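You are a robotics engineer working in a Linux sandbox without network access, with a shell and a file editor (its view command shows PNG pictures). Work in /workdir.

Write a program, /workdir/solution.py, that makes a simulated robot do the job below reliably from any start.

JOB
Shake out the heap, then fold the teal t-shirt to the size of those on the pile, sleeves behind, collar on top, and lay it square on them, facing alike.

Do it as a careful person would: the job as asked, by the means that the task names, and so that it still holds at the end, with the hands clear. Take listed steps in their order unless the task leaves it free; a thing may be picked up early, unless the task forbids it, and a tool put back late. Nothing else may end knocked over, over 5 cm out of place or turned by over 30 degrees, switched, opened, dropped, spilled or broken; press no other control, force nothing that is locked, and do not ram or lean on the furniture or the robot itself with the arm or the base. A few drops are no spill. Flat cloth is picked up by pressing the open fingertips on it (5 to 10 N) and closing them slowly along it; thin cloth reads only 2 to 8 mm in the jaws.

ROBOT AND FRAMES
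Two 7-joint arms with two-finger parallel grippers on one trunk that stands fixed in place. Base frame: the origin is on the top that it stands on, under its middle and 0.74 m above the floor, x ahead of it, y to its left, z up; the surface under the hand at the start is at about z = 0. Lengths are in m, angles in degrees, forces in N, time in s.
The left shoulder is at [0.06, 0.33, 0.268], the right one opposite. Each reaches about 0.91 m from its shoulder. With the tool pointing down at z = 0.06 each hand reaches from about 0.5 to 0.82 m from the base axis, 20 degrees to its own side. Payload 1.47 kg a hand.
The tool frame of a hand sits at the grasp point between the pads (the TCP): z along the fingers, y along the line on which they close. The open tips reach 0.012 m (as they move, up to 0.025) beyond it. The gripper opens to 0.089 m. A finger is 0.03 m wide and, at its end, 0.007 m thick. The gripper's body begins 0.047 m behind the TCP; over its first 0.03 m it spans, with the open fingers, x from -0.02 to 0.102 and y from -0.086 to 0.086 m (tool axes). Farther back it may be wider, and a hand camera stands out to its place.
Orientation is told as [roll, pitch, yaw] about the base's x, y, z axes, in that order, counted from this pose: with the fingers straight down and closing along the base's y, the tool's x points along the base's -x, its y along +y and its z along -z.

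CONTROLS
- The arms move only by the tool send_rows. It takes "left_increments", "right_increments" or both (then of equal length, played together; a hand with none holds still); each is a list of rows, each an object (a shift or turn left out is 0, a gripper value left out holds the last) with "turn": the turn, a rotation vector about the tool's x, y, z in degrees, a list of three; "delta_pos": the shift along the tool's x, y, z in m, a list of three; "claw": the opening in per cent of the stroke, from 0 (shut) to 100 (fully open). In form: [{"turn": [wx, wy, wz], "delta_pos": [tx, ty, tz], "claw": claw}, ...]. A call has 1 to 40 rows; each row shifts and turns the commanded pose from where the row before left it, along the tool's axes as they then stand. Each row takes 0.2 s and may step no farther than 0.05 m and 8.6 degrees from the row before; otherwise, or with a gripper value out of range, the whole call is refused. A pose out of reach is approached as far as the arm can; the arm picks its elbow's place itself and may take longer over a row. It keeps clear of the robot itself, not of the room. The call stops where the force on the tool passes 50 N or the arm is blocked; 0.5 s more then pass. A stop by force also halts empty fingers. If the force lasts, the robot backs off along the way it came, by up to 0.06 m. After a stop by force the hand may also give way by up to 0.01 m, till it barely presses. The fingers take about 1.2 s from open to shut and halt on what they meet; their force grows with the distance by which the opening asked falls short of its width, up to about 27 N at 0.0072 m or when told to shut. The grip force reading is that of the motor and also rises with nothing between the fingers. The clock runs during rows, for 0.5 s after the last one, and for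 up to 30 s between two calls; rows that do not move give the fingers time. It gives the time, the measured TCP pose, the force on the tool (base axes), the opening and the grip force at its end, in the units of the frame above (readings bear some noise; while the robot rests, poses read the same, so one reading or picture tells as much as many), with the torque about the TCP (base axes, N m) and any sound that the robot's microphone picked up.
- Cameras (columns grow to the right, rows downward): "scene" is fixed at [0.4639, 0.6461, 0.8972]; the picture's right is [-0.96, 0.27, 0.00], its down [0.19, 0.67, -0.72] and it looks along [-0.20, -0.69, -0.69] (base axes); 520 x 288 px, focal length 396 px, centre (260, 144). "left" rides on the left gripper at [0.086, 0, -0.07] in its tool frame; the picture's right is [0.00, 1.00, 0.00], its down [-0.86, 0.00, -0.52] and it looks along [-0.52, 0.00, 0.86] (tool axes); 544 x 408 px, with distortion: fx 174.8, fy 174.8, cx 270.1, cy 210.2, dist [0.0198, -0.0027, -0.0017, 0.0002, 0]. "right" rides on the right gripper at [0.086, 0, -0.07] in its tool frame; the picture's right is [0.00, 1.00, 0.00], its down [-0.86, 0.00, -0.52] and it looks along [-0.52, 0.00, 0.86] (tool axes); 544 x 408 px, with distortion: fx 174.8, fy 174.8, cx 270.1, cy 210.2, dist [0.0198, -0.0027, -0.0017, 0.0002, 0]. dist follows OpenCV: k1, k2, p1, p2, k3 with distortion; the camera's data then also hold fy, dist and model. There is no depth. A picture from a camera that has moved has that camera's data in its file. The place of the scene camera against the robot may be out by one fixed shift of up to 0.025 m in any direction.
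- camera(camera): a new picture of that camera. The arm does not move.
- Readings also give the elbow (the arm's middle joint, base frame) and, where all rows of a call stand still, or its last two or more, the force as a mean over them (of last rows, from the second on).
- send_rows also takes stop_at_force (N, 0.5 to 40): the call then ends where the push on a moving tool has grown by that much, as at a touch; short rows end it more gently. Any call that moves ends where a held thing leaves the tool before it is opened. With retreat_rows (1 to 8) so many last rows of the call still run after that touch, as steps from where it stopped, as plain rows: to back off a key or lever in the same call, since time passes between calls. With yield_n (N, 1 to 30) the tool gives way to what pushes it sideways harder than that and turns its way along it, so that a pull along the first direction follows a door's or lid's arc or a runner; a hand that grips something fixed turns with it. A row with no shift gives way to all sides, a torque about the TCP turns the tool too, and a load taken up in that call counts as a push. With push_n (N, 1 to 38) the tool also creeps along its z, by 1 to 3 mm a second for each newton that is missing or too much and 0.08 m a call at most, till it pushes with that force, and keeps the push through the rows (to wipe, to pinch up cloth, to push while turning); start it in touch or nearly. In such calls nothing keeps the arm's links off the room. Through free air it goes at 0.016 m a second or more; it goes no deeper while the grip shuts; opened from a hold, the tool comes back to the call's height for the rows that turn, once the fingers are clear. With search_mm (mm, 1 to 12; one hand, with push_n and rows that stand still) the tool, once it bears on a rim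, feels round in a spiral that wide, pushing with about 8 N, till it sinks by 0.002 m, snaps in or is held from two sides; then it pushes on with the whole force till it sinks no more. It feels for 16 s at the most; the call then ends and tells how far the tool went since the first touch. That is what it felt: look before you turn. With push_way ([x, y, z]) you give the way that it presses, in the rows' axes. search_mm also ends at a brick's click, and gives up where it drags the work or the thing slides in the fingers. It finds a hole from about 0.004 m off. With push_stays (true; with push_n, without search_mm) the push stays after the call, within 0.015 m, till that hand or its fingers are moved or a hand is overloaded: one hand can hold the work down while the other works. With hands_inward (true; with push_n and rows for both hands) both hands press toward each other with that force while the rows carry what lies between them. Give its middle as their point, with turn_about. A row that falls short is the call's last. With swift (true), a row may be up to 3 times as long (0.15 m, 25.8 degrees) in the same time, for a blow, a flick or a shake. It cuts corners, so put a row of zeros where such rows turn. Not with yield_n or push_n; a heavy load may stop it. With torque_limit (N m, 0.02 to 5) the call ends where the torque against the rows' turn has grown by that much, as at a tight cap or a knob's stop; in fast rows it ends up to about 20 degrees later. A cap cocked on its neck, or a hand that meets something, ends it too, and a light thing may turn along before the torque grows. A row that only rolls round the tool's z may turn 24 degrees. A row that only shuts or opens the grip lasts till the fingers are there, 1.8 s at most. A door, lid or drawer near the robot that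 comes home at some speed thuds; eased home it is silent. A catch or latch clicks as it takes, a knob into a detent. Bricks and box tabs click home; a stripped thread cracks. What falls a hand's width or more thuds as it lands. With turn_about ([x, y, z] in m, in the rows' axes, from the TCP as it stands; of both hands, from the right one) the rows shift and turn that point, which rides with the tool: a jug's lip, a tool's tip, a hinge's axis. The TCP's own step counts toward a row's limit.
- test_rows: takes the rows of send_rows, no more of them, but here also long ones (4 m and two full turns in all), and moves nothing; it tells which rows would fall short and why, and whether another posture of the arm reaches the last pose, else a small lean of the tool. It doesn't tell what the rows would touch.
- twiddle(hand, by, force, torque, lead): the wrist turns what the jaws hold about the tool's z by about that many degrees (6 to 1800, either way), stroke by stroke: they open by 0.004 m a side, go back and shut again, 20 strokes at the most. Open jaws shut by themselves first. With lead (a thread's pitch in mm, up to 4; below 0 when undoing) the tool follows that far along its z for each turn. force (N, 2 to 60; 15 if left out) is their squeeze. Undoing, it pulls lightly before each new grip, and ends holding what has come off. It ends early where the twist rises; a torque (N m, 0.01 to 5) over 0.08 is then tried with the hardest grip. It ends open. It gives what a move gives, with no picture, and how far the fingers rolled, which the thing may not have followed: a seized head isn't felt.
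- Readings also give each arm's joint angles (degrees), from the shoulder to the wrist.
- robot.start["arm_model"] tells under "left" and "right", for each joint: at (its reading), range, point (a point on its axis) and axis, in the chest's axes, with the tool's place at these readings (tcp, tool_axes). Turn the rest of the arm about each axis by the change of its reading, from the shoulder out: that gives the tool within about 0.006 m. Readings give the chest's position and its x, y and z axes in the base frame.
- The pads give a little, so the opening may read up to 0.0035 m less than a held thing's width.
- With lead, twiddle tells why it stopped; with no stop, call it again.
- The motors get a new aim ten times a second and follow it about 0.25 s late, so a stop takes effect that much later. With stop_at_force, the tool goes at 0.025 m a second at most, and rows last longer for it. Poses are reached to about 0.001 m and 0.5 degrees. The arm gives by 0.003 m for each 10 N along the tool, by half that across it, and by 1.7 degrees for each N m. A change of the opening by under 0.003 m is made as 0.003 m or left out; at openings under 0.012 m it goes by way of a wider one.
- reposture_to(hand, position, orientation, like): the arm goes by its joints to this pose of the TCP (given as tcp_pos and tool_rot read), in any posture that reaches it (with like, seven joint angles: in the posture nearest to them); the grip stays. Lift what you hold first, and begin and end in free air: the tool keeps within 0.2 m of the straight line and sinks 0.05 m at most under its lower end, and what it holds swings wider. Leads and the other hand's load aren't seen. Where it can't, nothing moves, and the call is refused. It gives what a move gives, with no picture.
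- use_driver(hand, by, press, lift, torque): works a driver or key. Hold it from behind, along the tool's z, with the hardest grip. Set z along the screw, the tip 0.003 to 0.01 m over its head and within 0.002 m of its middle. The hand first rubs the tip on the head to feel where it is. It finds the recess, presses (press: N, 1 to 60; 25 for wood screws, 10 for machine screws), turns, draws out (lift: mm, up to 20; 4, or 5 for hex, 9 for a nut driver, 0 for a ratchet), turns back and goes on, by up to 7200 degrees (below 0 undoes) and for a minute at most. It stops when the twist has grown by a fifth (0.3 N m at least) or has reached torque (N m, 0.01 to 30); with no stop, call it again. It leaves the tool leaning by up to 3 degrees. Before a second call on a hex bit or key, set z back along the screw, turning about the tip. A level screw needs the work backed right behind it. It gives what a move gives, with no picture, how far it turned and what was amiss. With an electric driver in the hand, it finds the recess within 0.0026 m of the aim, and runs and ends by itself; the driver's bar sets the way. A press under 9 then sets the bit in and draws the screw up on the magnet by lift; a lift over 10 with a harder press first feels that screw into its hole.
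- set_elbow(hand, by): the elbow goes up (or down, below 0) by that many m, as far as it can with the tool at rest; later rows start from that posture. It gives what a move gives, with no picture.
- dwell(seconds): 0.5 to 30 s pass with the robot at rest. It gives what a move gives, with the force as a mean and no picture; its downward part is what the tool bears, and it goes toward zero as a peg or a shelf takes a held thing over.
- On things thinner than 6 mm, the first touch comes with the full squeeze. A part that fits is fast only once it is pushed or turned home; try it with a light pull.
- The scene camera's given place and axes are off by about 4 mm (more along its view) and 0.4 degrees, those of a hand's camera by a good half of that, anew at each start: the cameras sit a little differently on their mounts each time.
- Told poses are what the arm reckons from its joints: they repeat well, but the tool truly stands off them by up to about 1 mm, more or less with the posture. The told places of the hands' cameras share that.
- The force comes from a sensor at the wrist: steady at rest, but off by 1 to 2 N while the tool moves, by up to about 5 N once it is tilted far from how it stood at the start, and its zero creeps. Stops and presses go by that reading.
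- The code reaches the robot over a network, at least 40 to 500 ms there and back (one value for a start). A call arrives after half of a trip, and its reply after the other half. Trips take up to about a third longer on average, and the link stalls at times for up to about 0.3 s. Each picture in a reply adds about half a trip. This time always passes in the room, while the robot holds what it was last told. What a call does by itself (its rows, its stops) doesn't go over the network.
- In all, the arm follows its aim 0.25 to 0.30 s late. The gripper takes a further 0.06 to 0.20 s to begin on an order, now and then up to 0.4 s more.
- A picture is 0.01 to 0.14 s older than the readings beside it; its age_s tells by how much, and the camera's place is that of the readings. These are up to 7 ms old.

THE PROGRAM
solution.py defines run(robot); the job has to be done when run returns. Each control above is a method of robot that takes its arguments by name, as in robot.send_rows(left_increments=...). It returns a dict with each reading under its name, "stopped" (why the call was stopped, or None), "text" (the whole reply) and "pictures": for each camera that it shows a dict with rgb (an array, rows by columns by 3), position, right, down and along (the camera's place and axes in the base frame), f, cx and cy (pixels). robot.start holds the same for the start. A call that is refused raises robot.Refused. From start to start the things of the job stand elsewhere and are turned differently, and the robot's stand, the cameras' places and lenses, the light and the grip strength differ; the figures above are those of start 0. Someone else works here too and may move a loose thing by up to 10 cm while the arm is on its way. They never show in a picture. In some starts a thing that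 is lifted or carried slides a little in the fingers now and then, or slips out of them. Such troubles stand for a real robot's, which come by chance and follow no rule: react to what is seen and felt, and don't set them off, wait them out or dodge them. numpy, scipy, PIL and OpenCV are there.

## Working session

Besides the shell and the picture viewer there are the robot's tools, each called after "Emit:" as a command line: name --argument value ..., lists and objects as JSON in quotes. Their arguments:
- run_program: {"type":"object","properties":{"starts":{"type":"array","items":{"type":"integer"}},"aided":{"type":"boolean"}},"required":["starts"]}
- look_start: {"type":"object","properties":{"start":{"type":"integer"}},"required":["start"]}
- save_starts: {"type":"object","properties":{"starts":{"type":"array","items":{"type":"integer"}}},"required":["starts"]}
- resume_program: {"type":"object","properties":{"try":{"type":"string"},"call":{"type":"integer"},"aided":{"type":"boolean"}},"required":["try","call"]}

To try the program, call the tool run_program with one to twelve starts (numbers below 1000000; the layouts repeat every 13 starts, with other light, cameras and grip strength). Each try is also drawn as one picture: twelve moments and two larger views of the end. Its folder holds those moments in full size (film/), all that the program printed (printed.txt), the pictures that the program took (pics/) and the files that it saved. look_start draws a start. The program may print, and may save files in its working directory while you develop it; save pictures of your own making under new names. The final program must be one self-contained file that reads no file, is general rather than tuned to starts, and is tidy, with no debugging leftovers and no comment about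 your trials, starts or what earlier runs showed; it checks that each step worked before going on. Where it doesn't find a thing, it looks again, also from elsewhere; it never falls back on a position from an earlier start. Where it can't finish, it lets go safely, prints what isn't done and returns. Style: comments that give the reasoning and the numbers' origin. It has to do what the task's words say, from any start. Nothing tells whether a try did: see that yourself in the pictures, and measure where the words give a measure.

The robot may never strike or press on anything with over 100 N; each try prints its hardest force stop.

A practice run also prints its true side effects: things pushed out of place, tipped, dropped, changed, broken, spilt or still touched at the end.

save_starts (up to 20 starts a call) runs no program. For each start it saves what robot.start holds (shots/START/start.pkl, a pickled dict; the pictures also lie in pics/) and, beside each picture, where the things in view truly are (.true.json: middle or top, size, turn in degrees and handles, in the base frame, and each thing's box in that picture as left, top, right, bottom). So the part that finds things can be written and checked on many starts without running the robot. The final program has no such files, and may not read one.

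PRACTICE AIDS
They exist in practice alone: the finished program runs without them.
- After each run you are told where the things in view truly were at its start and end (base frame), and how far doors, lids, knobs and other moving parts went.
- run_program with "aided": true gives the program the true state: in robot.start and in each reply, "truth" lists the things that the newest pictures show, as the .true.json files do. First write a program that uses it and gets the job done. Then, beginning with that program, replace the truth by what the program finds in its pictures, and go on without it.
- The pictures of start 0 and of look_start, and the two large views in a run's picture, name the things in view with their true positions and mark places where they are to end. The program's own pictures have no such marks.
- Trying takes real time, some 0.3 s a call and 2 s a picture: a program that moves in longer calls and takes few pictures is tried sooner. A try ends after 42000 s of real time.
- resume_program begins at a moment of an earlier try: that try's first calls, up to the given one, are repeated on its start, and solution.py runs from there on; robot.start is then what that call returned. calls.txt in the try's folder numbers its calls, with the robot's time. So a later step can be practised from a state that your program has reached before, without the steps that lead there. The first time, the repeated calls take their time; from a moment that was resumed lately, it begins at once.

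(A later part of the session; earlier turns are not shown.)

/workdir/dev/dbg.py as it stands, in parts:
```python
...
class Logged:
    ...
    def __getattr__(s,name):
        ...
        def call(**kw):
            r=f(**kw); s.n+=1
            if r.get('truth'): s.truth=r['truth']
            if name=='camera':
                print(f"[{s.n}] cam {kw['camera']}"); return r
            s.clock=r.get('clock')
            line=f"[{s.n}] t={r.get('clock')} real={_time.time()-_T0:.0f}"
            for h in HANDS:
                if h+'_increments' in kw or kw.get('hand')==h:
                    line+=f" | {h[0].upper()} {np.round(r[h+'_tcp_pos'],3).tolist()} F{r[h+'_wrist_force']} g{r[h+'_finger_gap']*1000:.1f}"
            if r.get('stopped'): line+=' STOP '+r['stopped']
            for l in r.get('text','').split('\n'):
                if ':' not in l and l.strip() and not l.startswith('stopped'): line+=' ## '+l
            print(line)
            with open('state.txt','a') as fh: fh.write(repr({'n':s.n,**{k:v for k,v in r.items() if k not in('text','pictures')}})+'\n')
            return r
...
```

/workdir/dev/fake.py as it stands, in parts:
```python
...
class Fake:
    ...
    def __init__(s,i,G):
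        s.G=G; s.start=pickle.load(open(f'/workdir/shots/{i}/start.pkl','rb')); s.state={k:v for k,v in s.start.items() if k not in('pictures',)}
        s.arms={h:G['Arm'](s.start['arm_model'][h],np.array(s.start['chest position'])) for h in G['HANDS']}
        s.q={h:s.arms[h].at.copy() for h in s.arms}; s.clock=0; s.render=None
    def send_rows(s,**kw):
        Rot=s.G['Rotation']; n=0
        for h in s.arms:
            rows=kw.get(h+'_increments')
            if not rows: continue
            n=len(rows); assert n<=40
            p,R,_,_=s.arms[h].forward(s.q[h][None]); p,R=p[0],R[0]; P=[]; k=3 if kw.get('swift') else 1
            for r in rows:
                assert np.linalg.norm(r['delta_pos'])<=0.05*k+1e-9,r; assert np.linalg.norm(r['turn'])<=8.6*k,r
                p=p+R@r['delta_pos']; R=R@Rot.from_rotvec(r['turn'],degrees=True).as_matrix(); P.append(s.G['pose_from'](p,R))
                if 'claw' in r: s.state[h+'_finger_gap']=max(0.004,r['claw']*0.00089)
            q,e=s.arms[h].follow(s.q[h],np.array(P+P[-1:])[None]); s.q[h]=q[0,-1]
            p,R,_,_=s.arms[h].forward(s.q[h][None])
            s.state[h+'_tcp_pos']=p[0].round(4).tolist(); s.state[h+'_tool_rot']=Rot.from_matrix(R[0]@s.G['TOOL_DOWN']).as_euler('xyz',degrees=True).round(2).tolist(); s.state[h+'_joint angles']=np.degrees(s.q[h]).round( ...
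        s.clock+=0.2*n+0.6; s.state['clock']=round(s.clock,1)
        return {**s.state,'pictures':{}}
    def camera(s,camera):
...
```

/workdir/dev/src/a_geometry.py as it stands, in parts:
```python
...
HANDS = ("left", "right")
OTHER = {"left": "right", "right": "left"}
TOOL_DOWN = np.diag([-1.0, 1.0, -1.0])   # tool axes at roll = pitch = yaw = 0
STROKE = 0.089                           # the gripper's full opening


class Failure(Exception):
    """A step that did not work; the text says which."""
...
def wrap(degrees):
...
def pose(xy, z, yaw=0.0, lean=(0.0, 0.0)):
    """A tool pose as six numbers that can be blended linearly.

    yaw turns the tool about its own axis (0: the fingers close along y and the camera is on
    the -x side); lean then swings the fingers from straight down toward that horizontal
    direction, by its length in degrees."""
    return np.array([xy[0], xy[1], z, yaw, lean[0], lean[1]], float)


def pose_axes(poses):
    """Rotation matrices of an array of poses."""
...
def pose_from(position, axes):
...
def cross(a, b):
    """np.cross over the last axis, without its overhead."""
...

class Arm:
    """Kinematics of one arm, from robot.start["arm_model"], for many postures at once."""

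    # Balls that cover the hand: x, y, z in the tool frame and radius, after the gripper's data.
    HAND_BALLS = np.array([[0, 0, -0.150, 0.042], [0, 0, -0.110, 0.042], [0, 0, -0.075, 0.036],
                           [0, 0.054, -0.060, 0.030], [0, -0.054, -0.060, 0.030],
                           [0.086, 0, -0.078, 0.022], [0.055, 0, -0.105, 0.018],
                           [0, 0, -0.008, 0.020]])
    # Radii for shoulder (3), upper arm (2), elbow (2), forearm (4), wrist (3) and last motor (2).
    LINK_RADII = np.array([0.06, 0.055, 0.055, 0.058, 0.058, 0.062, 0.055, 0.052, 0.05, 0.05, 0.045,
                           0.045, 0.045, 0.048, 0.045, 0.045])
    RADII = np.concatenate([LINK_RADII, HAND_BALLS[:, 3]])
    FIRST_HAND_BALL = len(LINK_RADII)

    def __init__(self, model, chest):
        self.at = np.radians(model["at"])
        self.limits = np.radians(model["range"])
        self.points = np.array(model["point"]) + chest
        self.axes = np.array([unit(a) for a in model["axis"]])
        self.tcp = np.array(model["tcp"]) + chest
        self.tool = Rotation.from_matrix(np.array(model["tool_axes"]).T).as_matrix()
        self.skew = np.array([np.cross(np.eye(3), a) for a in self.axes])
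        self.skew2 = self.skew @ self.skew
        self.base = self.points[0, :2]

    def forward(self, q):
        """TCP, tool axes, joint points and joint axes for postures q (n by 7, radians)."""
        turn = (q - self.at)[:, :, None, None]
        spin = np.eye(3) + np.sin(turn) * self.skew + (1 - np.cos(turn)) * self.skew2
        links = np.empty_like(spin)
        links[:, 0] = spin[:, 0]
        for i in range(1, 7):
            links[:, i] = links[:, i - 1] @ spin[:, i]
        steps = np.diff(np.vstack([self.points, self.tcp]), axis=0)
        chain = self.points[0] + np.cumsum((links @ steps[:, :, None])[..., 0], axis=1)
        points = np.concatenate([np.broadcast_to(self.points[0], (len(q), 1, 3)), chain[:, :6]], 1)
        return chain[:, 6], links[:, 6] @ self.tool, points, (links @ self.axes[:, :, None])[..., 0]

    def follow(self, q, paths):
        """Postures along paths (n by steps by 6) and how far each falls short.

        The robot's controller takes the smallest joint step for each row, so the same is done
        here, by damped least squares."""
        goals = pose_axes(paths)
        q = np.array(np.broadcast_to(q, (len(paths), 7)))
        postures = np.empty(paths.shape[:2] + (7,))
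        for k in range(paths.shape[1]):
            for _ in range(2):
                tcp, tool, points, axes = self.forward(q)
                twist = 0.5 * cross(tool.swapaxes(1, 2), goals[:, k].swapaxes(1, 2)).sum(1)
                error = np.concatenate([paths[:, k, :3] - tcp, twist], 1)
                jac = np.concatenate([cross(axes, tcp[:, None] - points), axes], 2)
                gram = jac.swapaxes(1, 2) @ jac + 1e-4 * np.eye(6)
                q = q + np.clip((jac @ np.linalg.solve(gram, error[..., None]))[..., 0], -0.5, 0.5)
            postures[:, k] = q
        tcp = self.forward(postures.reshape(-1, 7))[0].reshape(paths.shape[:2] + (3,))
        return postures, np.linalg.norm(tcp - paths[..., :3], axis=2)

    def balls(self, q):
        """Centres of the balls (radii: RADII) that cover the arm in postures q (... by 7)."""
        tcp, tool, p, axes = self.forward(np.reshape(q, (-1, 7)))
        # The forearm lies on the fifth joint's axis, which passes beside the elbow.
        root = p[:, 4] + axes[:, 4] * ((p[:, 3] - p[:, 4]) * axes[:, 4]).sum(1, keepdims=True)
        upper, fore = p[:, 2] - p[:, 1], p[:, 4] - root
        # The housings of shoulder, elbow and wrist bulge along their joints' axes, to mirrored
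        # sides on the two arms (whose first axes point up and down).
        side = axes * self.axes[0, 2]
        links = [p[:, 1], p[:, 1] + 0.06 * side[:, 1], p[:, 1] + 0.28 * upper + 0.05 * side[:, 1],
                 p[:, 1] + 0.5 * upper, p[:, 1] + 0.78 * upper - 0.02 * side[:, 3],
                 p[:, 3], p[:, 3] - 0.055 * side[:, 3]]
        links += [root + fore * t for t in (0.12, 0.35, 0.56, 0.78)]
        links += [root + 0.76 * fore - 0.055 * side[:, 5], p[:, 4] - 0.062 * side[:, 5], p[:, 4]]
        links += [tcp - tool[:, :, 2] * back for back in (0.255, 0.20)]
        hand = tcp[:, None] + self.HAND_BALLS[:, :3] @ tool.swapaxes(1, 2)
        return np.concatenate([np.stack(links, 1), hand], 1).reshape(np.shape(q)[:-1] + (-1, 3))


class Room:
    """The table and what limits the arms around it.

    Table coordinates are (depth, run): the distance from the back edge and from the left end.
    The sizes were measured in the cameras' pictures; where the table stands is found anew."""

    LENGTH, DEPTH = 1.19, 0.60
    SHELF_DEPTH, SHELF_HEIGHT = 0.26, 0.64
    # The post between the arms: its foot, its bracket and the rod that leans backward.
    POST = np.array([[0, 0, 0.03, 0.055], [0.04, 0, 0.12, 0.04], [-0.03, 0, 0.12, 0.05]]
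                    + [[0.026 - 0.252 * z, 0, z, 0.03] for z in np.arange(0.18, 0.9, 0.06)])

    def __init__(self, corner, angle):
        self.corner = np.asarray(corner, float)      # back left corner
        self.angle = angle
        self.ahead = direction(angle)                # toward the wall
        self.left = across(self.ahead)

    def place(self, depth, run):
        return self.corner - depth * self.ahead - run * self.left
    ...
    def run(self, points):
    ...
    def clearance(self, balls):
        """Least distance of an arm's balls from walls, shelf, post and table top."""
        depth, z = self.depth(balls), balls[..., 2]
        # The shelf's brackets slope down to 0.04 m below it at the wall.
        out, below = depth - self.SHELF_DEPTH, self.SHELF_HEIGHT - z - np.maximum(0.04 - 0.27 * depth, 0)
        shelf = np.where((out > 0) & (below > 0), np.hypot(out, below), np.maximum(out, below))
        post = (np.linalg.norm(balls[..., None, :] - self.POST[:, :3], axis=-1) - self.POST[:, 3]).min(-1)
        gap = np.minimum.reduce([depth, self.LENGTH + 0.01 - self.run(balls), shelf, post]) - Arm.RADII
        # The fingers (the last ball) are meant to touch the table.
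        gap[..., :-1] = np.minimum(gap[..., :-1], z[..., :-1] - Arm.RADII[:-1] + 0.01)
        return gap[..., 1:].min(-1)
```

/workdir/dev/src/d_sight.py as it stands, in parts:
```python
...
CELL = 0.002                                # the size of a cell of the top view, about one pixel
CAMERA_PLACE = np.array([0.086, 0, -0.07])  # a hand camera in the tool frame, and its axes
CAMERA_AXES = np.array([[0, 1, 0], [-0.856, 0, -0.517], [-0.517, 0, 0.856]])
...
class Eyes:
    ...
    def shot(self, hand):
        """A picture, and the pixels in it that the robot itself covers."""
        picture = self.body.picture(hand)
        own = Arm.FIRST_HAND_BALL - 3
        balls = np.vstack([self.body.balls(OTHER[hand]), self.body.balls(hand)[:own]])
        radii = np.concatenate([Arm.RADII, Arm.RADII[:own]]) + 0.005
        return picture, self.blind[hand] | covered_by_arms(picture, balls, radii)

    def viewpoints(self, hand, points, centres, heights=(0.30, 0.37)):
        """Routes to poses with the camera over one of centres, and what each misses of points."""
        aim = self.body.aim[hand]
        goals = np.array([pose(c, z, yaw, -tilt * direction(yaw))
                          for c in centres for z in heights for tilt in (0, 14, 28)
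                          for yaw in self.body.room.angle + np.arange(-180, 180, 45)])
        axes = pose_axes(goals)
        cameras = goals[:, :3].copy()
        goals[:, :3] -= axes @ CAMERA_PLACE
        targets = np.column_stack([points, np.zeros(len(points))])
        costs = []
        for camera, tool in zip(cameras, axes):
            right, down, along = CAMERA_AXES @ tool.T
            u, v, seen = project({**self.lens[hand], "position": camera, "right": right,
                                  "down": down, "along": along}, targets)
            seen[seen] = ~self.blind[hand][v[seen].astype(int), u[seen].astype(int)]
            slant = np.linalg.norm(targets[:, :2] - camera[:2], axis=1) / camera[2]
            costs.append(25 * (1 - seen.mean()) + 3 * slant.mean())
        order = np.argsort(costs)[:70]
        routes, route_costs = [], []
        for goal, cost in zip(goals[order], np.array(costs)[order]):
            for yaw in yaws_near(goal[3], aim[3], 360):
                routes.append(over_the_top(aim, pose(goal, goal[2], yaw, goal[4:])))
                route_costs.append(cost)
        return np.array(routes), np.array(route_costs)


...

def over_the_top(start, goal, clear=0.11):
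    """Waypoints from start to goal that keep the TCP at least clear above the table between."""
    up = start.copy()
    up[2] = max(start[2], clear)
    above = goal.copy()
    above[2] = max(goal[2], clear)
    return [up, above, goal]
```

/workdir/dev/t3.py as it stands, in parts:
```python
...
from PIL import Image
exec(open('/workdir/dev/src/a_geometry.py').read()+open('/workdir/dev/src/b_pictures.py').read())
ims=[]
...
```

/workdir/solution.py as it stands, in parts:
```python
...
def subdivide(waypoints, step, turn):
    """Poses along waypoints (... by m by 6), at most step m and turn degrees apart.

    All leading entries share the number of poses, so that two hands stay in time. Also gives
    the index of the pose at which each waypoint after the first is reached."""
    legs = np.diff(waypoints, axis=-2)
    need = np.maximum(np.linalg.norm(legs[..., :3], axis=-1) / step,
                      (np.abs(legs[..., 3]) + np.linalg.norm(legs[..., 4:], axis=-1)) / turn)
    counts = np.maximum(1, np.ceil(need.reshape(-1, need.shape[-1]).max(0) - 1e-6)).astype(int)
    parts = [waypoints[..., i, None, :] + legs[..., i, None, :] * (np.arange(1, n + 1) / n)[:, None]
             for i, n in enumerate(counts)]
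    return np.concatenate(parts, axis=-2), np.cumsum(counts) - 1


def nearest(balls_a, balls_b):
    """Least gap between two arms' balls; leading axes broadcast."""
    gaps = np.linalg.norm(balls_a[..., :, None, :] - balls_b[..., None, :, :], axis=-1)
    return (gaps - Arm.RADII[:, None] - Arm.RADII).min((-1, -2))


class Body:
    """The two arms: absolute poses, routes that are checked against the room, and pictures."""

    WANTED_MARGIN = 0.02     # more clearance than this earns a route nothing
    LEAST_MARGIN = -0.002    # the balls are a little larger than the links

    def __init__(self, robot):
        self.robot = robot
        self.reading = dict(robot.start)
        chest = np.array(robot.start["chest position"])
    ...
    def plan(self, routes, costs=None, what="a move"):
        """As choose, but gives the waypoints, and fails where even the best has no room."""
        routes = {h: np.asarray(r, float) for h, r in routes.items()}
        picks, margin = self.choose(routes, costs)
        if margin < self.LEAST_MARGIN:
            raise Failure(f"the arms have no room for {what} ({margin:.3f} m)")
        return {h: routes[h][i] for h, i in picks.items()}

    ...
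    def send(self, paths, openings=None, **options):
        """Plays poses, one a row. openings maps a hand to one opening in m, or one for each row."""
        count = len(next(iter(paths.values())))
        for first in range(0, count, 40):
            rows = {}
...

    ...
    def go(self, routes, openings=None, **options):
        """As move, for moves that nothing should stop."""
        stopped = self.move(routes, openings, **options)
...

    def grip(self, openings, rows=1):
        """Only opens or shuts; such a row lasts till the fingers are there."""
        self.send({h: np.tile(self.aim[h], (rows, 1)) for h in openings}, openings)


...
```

View /workdir/dev/m.png

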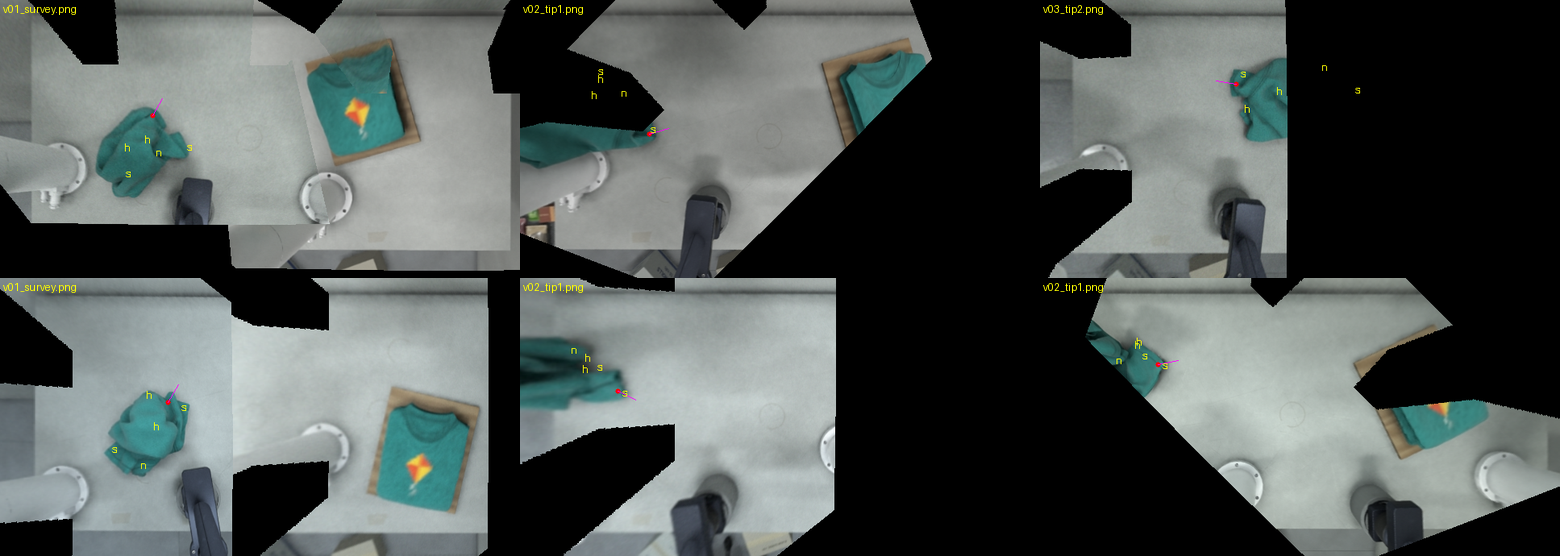

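```bash
cd /workdir/dev; mkdir -p old; cp -r src old/src1
python3 - <<'E'
import re
p='src/a_geometry.py'; s=open(p).read()
s=s.replace('''STROKE = 0.089                           # the gripper's full opening
''','''STROKE = 0.089                           # the gripper's full opening
TIP = 0.025                              # from the TCP to the tips of the shut fingers
''')
s=s.replace('''    """A tool pose as six numbers that can be blended linearly.

    yaw turns''','''    """A hand's pose as six numbers that can be blended linearly.

    The place is that of the fingertips, from which held cloth hangs. yaw turns''')
s=s.replace('''    The place is that of the fingertips, from which held cloth hangs. yaw turns the tool about its own axis (0: the fingers close along y and the camera is on
    the -x side); lean then swings the fingers from straight down toward that horizontal
    direction, by its length in degrees."""''','''    The place is that of the fingertips, from which held cloth hangs. yaw turns the tool about
    its own axis (0: the fingers close along y and the camera is on the -x side); lean then
    swings the fingers from straight down toward that horizontal direction, by its length in
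    degrees."""''')
s=s.replace('''        self.tcp = np.array(model["tcp"]) + chest
        self.tool = Rotation.from_matrix(np.array(model["tool_axes"]).T).as_matrix()
''','''        self.tool = Rotation.from_matrix(np.array(model["tool_axes"]).T).as_matrix()
        self.tip = np.array(model["tcp"]) + chest + TIP * self.tool[:, 2]
''')
s=s.replace('"""TCP, tool axes','"""Fingertips, tool axes').replace('self.points, self.tcp]','self.points, self.tip]')
s=s.replace('''                tcp, tool, points, axes = self.forward(q)''','''                tip, tool, points, axes = self.forward(q)''').replace('paths[:, k, :3] - tcp','paths[:, k, :3] - tip').replace('cross(axes, tcp[:, None] - points)','cross(axes, tip[:, None] - points)')
s=s.replace('''        tcp = self.forward(postures.reshape(-1, 7))[0].reshape(paths.shape[:2] + (3,))
        return postures, np.linalg.norm(tcp - paths[..., :3], axis=2)''','''        return postures''')
s=s.replace('"""Postures along paths (n by steps by 6) and how far each falls short.','"""Postures along paths (n by steps by 6), from postures q.')
s=s.replace('''        tcp, tool, p, axes = self.forward(np.reshape(q, (-1, 7)))
''','''        tip, tool, p, axes = self.forward(np.reshape(q, (-1, 7)))
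        tcp = tip - TIP * tool[:, :, 2]
''')
s=s.replace('''        return np.concatenate([np.stack(links, 1), hand], 1).reshape(np.shape(q)[:-1] + (-1, 3))''','''        balls = np.concatenate([np.stack(links, 1), hand], 1).astype(np.float32)
        return balls.reshape(np.shape(q)[:-1] + (-1, 3))''')
s=s.replace("[0, 0, -0.008, 0.020]])","[0, 0, 0, 0.020]])")
s=s.replace("RADII = np.concatenate([LINK_RADII, HAND_BALLS[:, 3]])","RADII = np.concatenate([LINK_RADII, HAND_BALLS[:, 3]]).astype(np.float32)")
s=s.replace('''    # The post between the arms: its foot, its bracket and the rod that leans backward.
    POST = np.array([[0, 0, 0.03, 0.055], [0.04, 0, 0.12, 0.04], [-0.03, 0, 0.12, 0.05]]
                    + [[0.026 - 0.252 * z, 0, z, 0.03] for z in np.arange(0.18, 0.9, 0.06)])
''','''    # The post between the arms (ends and radius): its foot, its bracket, and the rod that
    # leans backward.
    POST = [([0, 0, 0], [0, 0, 0.05], 0.052), ([0.04, 0, 0.12], [-0.04, 0, 0.12], 0.04),
            ([-0.004, 0, 0.12], [-0.2, 0, 0.9], 0.025)]
''')
s=s.replace('''        post = (np.linalg.norm(balls[..., None, :] - self.POST[:, :3], axis=-1) - self.POST[:, 3]).min(-1)
        gap = np.minimum.reduce([depth, self.LENGTH + 0.01 - self.run(balls), shelf, post]) - Arm.RADII
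''','''        post = [from_segment(balls, a, b) - radius for a, b, radius in self.POST]
        gap = np.minimum.reduce([depth, self.LENGTH + 0.01 - self.run(balls), shelf] + post) - Arm.RADII
''')
s=s.replace('''class Arm:
''','''def from_segment(points, a, b):
    """Distances of points from the segment between a and b."""
    a, b = np.asarray(a, points.dtype), np.asarray(b, points.dtype)
    rel, along = points - a, b - a
    rel = rel - np.clip(rel @ along / (along @ along), 0, 1)[..., None] * along
    return np.sqrt(np.einsum("...i,...i", rel, rel))


class Arm:
''')
open(p,'w').write(s)
E
cat > src/c_body.py <<'E'


# ---------------------------------------------------------------- moving the arms

def subdivide(waypoints, step, turn):
    """Poses along waypoints (... by m by 6), at most step m and turn degrees apart.

    All leading entries share the number of poses, so that two hands stay in time."""
    legs = np.diff(waypoints, axis=-2)
    need = np.maximum(np.linalg.norm(legs[..., :3], axis=-1) / step,
                      (np.abs(legs[..., 3]) + np.linalg.norm(legs[..., 4:], axis=-1)) / turn)
    counts = np.ceil(need.reshape(-1, need.shape[-1]).max(0) - 1e-6).astype(int)
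    counts[-1] = max(counts[-1], 1)
    return np.concatenate([waypoints[..., i, None, :] + legs[..., i, None, :] * (np.arange(1, n + 1) / n)[:, None]
                           for i, n in enumerate(counts) if n], axis=-2)


def nearest(balls_a, balls_b):
    """Least gap between two arms' balls; leading axes broadcast."""
    squares = ((balls_a ** 2).sum(-1)[..., :, None] + (balls_b ** 2).sum(-1)[..., None, :]
               - 2 * balls_a @ balls_b.swapaxes(-1, -2))
    return (np.sqrt(np.maximum(squares, 0)) - Arm.RADII[:, None] - Arm.RADII).min((-1, -2))


class Step:
    """One stretch of a hand's route: choices (n by waypoints by 6) and their drawbacks, in seconds.

    A fresh step gives yaws as they are. Later steps count them from the yaw at which the
    last fresh one ended, which is the yaw at which the cloth was taken."""

    def __init__(self, choices, costs=0.0, fresh=False):
        self.choices = np.asarray(choices, float)
        self.costs = np.broadcast_to(costs, len(self.choices))
        self.fresh = fresh


class Routes:
    """The routes of one hand that are still in the running, step by step."""

    def __init__(self, body, hand):
        self.body, self.hand = body, hand
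        self.q = body.joints(hand)[None]
        self.last = body.aim[hand][None]
        self.yaw = np.array([body.taken_at[hand]])
        self.cost, self.margin = np.zeros(1), np.ones(1)
        self.balls = np.zeros((1, 0, len(Arm.RADII), 3), np.float32)
        self.waypoints = []
        self.now = body.margins(hand, self.q[:, None], self.last[:, None])[0][0, 0]

    def ways(self, step):
        """Every route continued by every choice of the step, from its last pose on."""
        ways = np.tile(step.choices, (len(self.q), 1, 1))
        if not step.fresh:
            ways[..., 3] += np.repeat(self.yaw, len(step.choices))[:, None]
        return np.concatenate([np.repeat(self.last, len(step.choices), 0)[:, None], ways], 1)

    def extend(self, step, ways, paths, partner=None, idle=None):
        """Keeps the best continuations. partner is the path of the other hand's fingers where
        that hand moves too, idle the other arm's balls where it does not."""
        body = self.body
        parent = np.repeat(np.arange(len(self.q)), len(step.choices))
        q = body.arms[self.hand].follow(self.q[parent], paths)
        margin, balls = body.margins(self.hand, q, paths)
        # A hand in a tight spot may leave it: the shortfall is forgiven at first, unless it grows.
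        fade = body.fade(self.balls.shape[1] + np.arange(paths.shape[1]))
        margin = margin + max(0, body.WANTED_MARGIN - self.now) * fade * (margin > self.now - 0.001)
        if idle is not None:
            margin = np.minimum(margin, nearest(balls, idle) + body.too_close() * fade)
        margin = margin.min(1)
        legs = np.diff(ways, axis=1)
        cost = np.maximum(np.linalg.norm(legs[..., :3], axis=2) / 0.4,
                          np.linalg.norm(legs[..., 3:], axis=2) / 80).sum(1)
        cost += self.cost[parent] + np.tile(step.costs, len(self.q)) + body.penalty(margin)
        if partner is not None:
            # Two hands that each keep to their side of the middle between them cannot meet.
            apart = paths[..., :3] - partner
            apart /= np.linalg.norm(apart, axis=-1, keepdims=True) + 1e-9
            near = balls[:, :, Arm.WRIST:] - (paths[..., None, :3] + partner[:, None]) / 2
            side = (np.einsum("ntbi,nti->ntb", near, apart) - Arm.RADII[Arm.WRIST:]).min((1, 2))
            cost += 30 * np.maximum(0, 0.01 - side)
        yaw = ways[:, -1, 3] if step.fresh else self.yaw[parent]
        # The last joint has a stop, so a grip that looks dear now may be the only one that can
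        # go on: the best few of each way to take the cloth are kept.
        order = np.argsort(cost)
        order = order[cost[order] < cost[order[0]] + 50]
        family = np.round(yaw[order] / 60)
        keep = np.concatenate([order[family == f][:max(3, 10 // len(set(family)))] for f in set(family)])
        keep = keep[np.argsort(cost[keep])][:18]
        old = parent[keep]
        self.waypoints = [w[old] for w in self.waypoints] + [ways[keep, 1:]]
        self.balls = np.concatenate([self.balls[old], balls[keep]], 1)
        self.margin = np.minimum(self.margin[old], margin[keep])
        self.q, self.last, self.yaw, self.cost = q[keep, -1], ways[keep, -1], yaw[keep], cost[keep]


class Body:
    """The two arms: absolute poses, routes that are checked against the room, and pictures."""

    WANTED_MARGIN = 0.02     # more clearance than this earns a route nothing
    LEAST_MARGIN = -0.002    # the balls are a little larger than the links

    def __init__(self, robot):
        self.robot = robot
        self.reading = dict(robot.start)
        chest = np.array(robot.start["chest position"])
        self.arms = {h: Arm(robot.start["arm_model"][h], chest) for h in HANDS}
        self.aim = {h: self.measured(h) for h in HANDS}
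        self.taken_at = {h: self.aim[h][3] for h in HANDS}
        self.room = None

    def measured(self, hand):
        turn = Rotation.from_euler("xyz", self.reading[hand + "_tool_rot"], degrees=True)
        axes = turn.as_matrix() @ TOOL_DOWN
        return pose_from(self.reading[hand + "_tcp_pos"] + TIP * axes[:, 2], axes)

    def joints(self, hand):
        return np.radians(self.reading[hand + "_joint angles"])

    def balls(self, hand):
        return self.arms[hand].balls(self.joints(hand))

    def gap(self, hand):
        return self.reading[hand + "_finger_gap"]

    def force(self, hand):
        return np.array(self.reading[hand + "_wrist_force"])

    def picture(self, camera):
        return self.robot.camera(camera=camera)["pictures"][camera]

    # ---- checking routes

    def margins(self, hand, q, paths):
        """The room that postures q, meant for the poses in paths, leave; and their balls.

        Nearness to a joint's limit (1 degree counts as 2 mm) and poses out of reach count as
        lack of room, too."""
        arm = self.arms[hand]
        balls = arm.balls(q)
        short = np.abs(np.linalg.norm(balls[..., -1, :] + TIP * pose_axes(paths)[..., 2] - paths[..., :3], axis=-1))
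        spare = np.degrees(np.minimum(q - arm.limits[:, 0], arm.limits[:, 1] - q))
        spare[..., 3] = np.minimum(spare[..., 3], np.degrees(q[..., 3]) - 30)   # a stretched elbow

        def from_column(points, base):
            return from_segment(points, [*base, 0], [*base, 0.30])

        own = from_column(balls[..., Arm.WRIST:, :], arm.base) - 0.07 - Arm.RADII[Arm.WRIST:]
        other = from_column(balls, self.arms[OTHER[hand]].base) - 0.065 - Arm.RADII
        margin = np.minimum.reduce([self.room.clearance(balls), 0.002 * (spare.min(-1) - 4),
                                    own.min(-1), other.min(-1), 0.03 - 10 * short])
        return margin, balls

    def penalty(self, margin):
        return (100 * np.maximum(0, self.WANTED_MARGIN - margin)
                + (margin < self.LEAST_MARGIN) * (100 - 1000 * margin))

    @staticmethod
    def fade(index):
        return np.clip(1.3 - 0.3 * index, 0, 1)

    def too_close(self):
        return max(0, self.WANTED_MARGIN - nearest(self.balls("left"), self.balls("right")))

    def search(self, steps):
        """The best way through steps (a list for one hand, or two lists of equal length).

        Gives each step's waypoints by hand, the least margin on the way, and the cost."""
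        hands = list(steps)
        routes = [Routes(self, h) for h in hands]
        for pair in zip(*steps.values()):
            ways = [r.ways(step) for r, step in zip(routes, pair)]
            paths = np.split(subdivide(np.concatenate(ways), 0.06, 20), [len(ways[0])])
            if len(hands) == 1:
                routes[0].extend(pair[0], ways[0], paths[0], idle=self.balls(OTHER[hands[0]]))
                continue
            for i in (0, 1):
                routes[i].extend(pair[i], ways[i], paths[i], partner=paths[1 - i][..., :3].mean(0))
        if len(hands) == 1:
            picks, margin, cost = [0], routes[0].margin[0], routes[0].cost[0]
        else:
            a, b = routes
            forgiven = self.too_close() * self.fade(np.arange(a.balls.shape[1]))
            between = np.array([(nearest(balls, b.balls) + forgiven).min(1) for balls in a.balls])
            total = a.cost[:, None] + b.cost + self.penalty(between)
            picks = np.unravel_index(np.argmin(total), total.shape)
            margin, cost = min(a.margin[picks[0]], b.margin[picks[1]], between[picks]), total[picks]
        legs = [{h: r.waypoints[k][i] for h, r, i in zip(hands, routes, picks)}
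                for k in range(len(routes[0].waypoints))]
        return legs, margin, cost

    def plan(self, steps, what):
        """As search, but gives the waypoints alone, and fails where even the best has no room."""
        legs, margin, _ = self.search(steps)
        if margin < self.LEAST_MARGIN:
            raise Failure(f"the arms have no room for {what} ({margin:.3f} m)")
        return legs

    # ---- sending rows

    def send(self, paths, openings=None, **options):
        """Plays poses, one a row. openings maps a hand to one opening in m, or one for each row."""
        count = len(next(iter(paths.values())))
        for first in range(0, count, 40):
            rows = {}
            for hand, path in paths.items():
                poses = np.vstack([self.aim[hand], path[first:first + 40]])
                back = pose_axes(poses).swapaxes(1, 2)
                tcp = poses[:, :3] - TIP * back[:, 2]
                shifts = (back[:-1] @ np.diff(tcp, axis=0)[..., None])[..., 0]
                turns = Rotation.from_matrix(back[:-1] @ back[1:].swapaxes(1, 2)).as_rotvec(degrees=True)
                rows[hand] = [{"delta_pos": s.tolist(), "turn": t.tolist()} for s, t in zip(shifts, turns)]
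                if openings and hand in openings:
                    for row, opening in zip(rows[hand], np.broadcast_to(openings[hand], count)[first:]):
                        row["claw"] = float(np.clip(100 * opening / STROKE, 0, 100))
                self.aim[hand] = poses[-1]
            reply = self.robot.send_rows(**{h + "_increments": r for h, r in rows.items()}, **options)
            self.reading.update(reply)
            for hand in paths:
                now = self.measured(hand)
                now[3] = self.aim[hand][3] + wrap(now[3] - self.aim[hand][3])
                # Under load the arm gives way, so there the pose asked for is the better guess.
                loaded = np.linalg.norm(self.force(hand)) > 3 and np.linalg.norm((now - self.aim[hand])[:3]) < 0.01
                if reply["stopped"] or "push_n" in options or not loaded:
                    self.aim[hand] = now
            if reply["stopped"]:
                return reply["stopped"]
        return None

    def move(self, legs, openings=None, speed=0.22, rest=0, **options):
        """Goes through the waypoints of legs at speed (m/s), then stands still for rest rows."""
        hands = list(legs[0])
        ways = np.array([np.vstack([self.aim[h]] + [leg[h] for leg in legs]) for h in hands])
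        swift = speed > 0.225
        # A row lasts 0.2 s, and may turn by 8.6 degrees (a swift one by 25.8).
        paths = subdivide(ways, speed * 0.2, 20 if swift else 8.2)
        if swift:
            # Half steps at both ends, so that the hand sets off and arrives gently.
            first, last = (ways[:, :1] + paths[:, :1]) / 2, paths[:, -1:]
            before = paths[:, -2:-1] if paths.shape[1] > 1 else first
            paths = np.concatenate([first, paths[:, :-1], (before + last) / 2, last], 1)
            options["swift"] = True
        paths = np.concatenate([paths] + [paths[:, -1:]] * rest, 1)
        return self.send(dict(zip(hands, paths)), openings, **options)

    def go(self, legs, openings=None, **options):
        """As move, for moves that nothing should stop."""
        stopped = self.move(legs, openings, **options)
        if stopped:
            raise Failure(stopped)

    def grip(self, openings):
        """Only opens or shuts; such a row lasts till the fingers are there."""
        self.send({h: self.aim[h][None] for h in openings}, openings)
E
python3 - <<'E'
p='src/a_geometry.py'; s=open(p).read()
s=s.replace("    FIRST_HAND_BALL = len(LINK_RADII)\n","    WRIST = len(LINK_RADII) - 3      # the balls from this one on move with the hand\n")
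open(p,'w').write(s)
p='src/d_sight.py'; s=open(p).read()
s=s.replace("CAMERA_PLACE = np.array([0.086, 0, -0.07])  # a hand camera in the tool frame, and its axes","CAMERA_PLACE = np.array([0.086, 0, -0.095])  # a hand camera from the fingertips, and its axes")
s=s.replace("        own = Arm.FIRST_HAND_BALL - 3\n","        own = Arm.WRIST\n")
s=s.replace("        return np.array(routes), np.array(route_costs)","        return Step(routes, route_costs, fresh=True)")
s=s.replace('"""Routes to poses with the camera over one of centres, and what each misses of points."""','"""A step to poses with the camera over one of centres, dearer the more of points it misses."""')
s=s.replace('''def over_the_top(start, goal, clear=0.11):
    """Waypoints from start to goal that keep the TCP at least clear above the table between."""''','''def over_the_top(start, goal, clear=0.09):
    """Waypoints from start to goal that keep the fingers at least clear above the table between."""''')
open(p,'w').write(s)
E
cat src/a_geometry.py | sed -n 60,175p; tail -3 ../runs/005_start9/calls.txt
```

```text
    z = axes[:, 2]
    lean = unit(z[:2]) * np.degrees(np.arccos(np.clip(-z[2], -1, 1)))
    swing = Rotation.from_rotvec([lean[1], -lean[0], 0], degrees=True).as_matrix()
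    return pose(position, position[2], heading((swing.T @ axes @ TOOL_DOWN)[:, 0]), lean)


def cross(a, b):
    """np.cross over the last axis, without its overhead."""
    return a[..., [1, 2, 0]] * b[..., [2, 0, 1]] - a[..., [2, 0, 1]] * b[..., [1, 2, 0]]


def from_segment(points, a, b):
    """Distances of points from the segment between a and b."""
    a, b = np.asarray(a, points.dtype), np.asarray(b, points.dtype)
    rel, along = points - a, b - a
    rel = rel - np.clip(rel @ along / (along @ along), 0, 1)[..., None] * along
    return np.sqrt(np.einsum("...i,...i", rel, rel))


class Arm:
    """Kinematics of one arm, from robot.start["arm_model"], for many postures at once."""

    # Balls that cover the hand: x, y, z in the tool frame and radius, after the gripper's data.
    HAND_BALLS = np.array([[0, 0, -0.150, 0.042], [0, 0, -0.110, 0.042], [0, 0, -0.075, 0.036],
                           [0, 0.054, -0.060, 0.030], [0, -0.054, -0.060, 0.030],
                           [0.086, 0, -0.078, 0.022], [0.055, 0, -0.105, 0.018],
                           [0, 0, 0, 0.020]])
    # Radii for shoulder (3), upper arm (2), elbow (2), forearm (4), wrist (3) and last motor (2).
    LINK_RADII = np.array([0.06, 0.055, 0.055, 0.058, 0.058, 0.062, 0.055, 0.052, 0.05, 0.05, 0.045,
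                           0.045, 0.045, 0.048, 0.045, 0.045])
    RADII = np.concatenate([LINK_RADII, HAND_BALLS[:, 3]]).astype(np.float32)
    WRIST = len(LINK_RADII) - 3      # the balls from this one on move with the hand

    def __init__(self, model, chest):
        self.at = np.radians(model["at"])
        self.limits = np.radians(model["range"])
        self.points = np.array(model["point"]) + chest
        self.axes = np.array([unit(a) for a in model["axis"]])
        self.tool = Rotation.from_matrix(np.array(model["tool_axes"]).T).as_matrix()
        self.tip = np.array(model["tcp"]) + chest + TIP * self.tool[:, 2]
        self.skew = np.array([np.cross(np.eye(3), a) for a in self.axes])
        self.skew2 = self.skew @ self.skew
        self.base = self.points[0, :2]

    def forward(self, q):
        """Fingertips, tool axes, joint points and joint axes for postures q (n by 7, radians)."""
        turn = (q - self.at)[:, :, None, None]
        spin = np.eye(3) + np.sin(turn) * self.skew + (1 - np.cos(turn)) * self.skew2
        links = np.empty_like(spin)
        links[:, 0] = spin[:, 0]
        for i in range(1, 7):
            links[:, i] = links[:, i - 1] @ spin[:, i]
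        steps = np.diff(np.vstack([self.points, self.tip]), axis=0)
        chain = self.points[0] + np.cumsum((links @ steps[:, :, None])[..., 0], axis=1)
        points = np.concatenate([np.broadcast_to(self.points[0], (len(q), 1, 3)), chain[:, :6]], 1)
        return chain[:, 6], links[:, 6] @ self.tool, points, (links @ self.axes[:, :, None])[..., 0]

    def follow(self, q, paths):
        """Postures along paths (n by steps by 6), from postures q.

        The robot's controller takes the smallest joint step for each row, so the same is done
        here, by damped least squares."""
        goals = pose_axes(paths)
        q = np.array(np.broadcast_to(q, (len(paths), 7)))
        postures = np.empty(paths.shape[:2] + (7,))
        for k in range(paths.shape[1]):
            for _ in range(2):
                tip, tool, points, axes = self.forward(q)
                twist = 0.5 * cross(tool.swapaxes(1, 2), goals[:, k].swapaxes(1, 2)).sum(1)
                error = np.concatenate([paths[:, k, :3] - tip, twist], 1)
                jac = np.concatenate([cross(axes, tip[:, None] - points), axes], 2)
                gram = jac.swapaxes(1, 2) @ jac + 1e-4 * np.eye(6)
                q = q + np.clip((jac @ np.linalg.solve(gram, error[..., None]))[..., 0], -0.5, 0.5)
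            postures[:, k] = q
        return postures

    def balls(self, q):
        """Centres of the balls (radii: RADII) that cover the arm in postures q (... by 7)."""
        tip, tool, p, axes = self.forward(np.reshape(q, (-1, 7)))
        tcp = tip - TIP * tool[:, :, 2]
        # The forearm lies on the fifth joint's axis, which passes beside the elbow.
        root = p[:, 4] + axes[:, 4] * ((p[:, 3] - p[:, 4]) * axes[:, 4]).sum(1, keepdims=True)
        upper, fore = p[:, 2] - p[:, 1], p[:, 4] - root
        # The housings of shoulder, elbow and wrist bulge along their joints' axes, to mirrored
        # sides on the two arms (whose first axes point up and down).
        side = axes * self.axes[0, 2]
        links = [p[:, 1], p[:, 1] + 0.06 * side[:, 1], p[:, 1] + 0.28 * upper + 0.05 * side[:, 1],
                 p[:, 1] + 0.5 * upper, p[:, 1] + 0.78 * upper - 0.02 * side[:, 3],
                 p[:, 3], p[:, 3] - 0.055 * side[:, 3]]
        links += [root + fore * t for t in (0.12, 0.35, 0.56, 0.78)]
        links += [root + 0.76 * fore - 0.055 * side[:, 5], p[:, 4] - 0.062 * side[:, 5], p[:, 4]]
        links += [tcp - tool[:, :, 2] * back for back in (0.255, 0.20)]
        hand = tcp[:, None] + self.HAND_BALLS[:, :3] @ tool.swapaxes(1, 2)
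        balls = np.concatenate([np.stack(links, 1), hand], 1).astype(np.float32)
        return balls.reshape(np.shape(q)[:-1] + (-1, 3))


class Room:
    """The table and what limits the arms around it.

    Table coordinates are (depth, run): the distance from the back edge and from the left end.
    The sizes were measured in the cameras' pictures; where the table stands is found anew."""

    LENGTH, DEPTH = 1.19, 0.60
    SHELF_DEPTH, SHELF_HEIGHT = 0.26, 0.64
    # The post between the arms (ends and radius): its foot, its bracket, and the rod that
    # leans backward.
    POST = [([0, 0, 0], [0, 0, 0.05], 0.052), ([0.04, 0, 0.12], [-0.04, 0, 0.12], 0.04),
            ([-0.004, 0, 0.12], [-0.2, 0, 0.9], 0.025)]

    def __init__(self, corner, angle):
        self.corner = np.asarray(corner, float)      # back left corner
        self.angle = angle
        self.ahead = direction(angle)                # toward the wall
        self.left = across(self.ahead)

42 77.7 s send_rows
43 77.8 s camera
44 77.9 s camera
```

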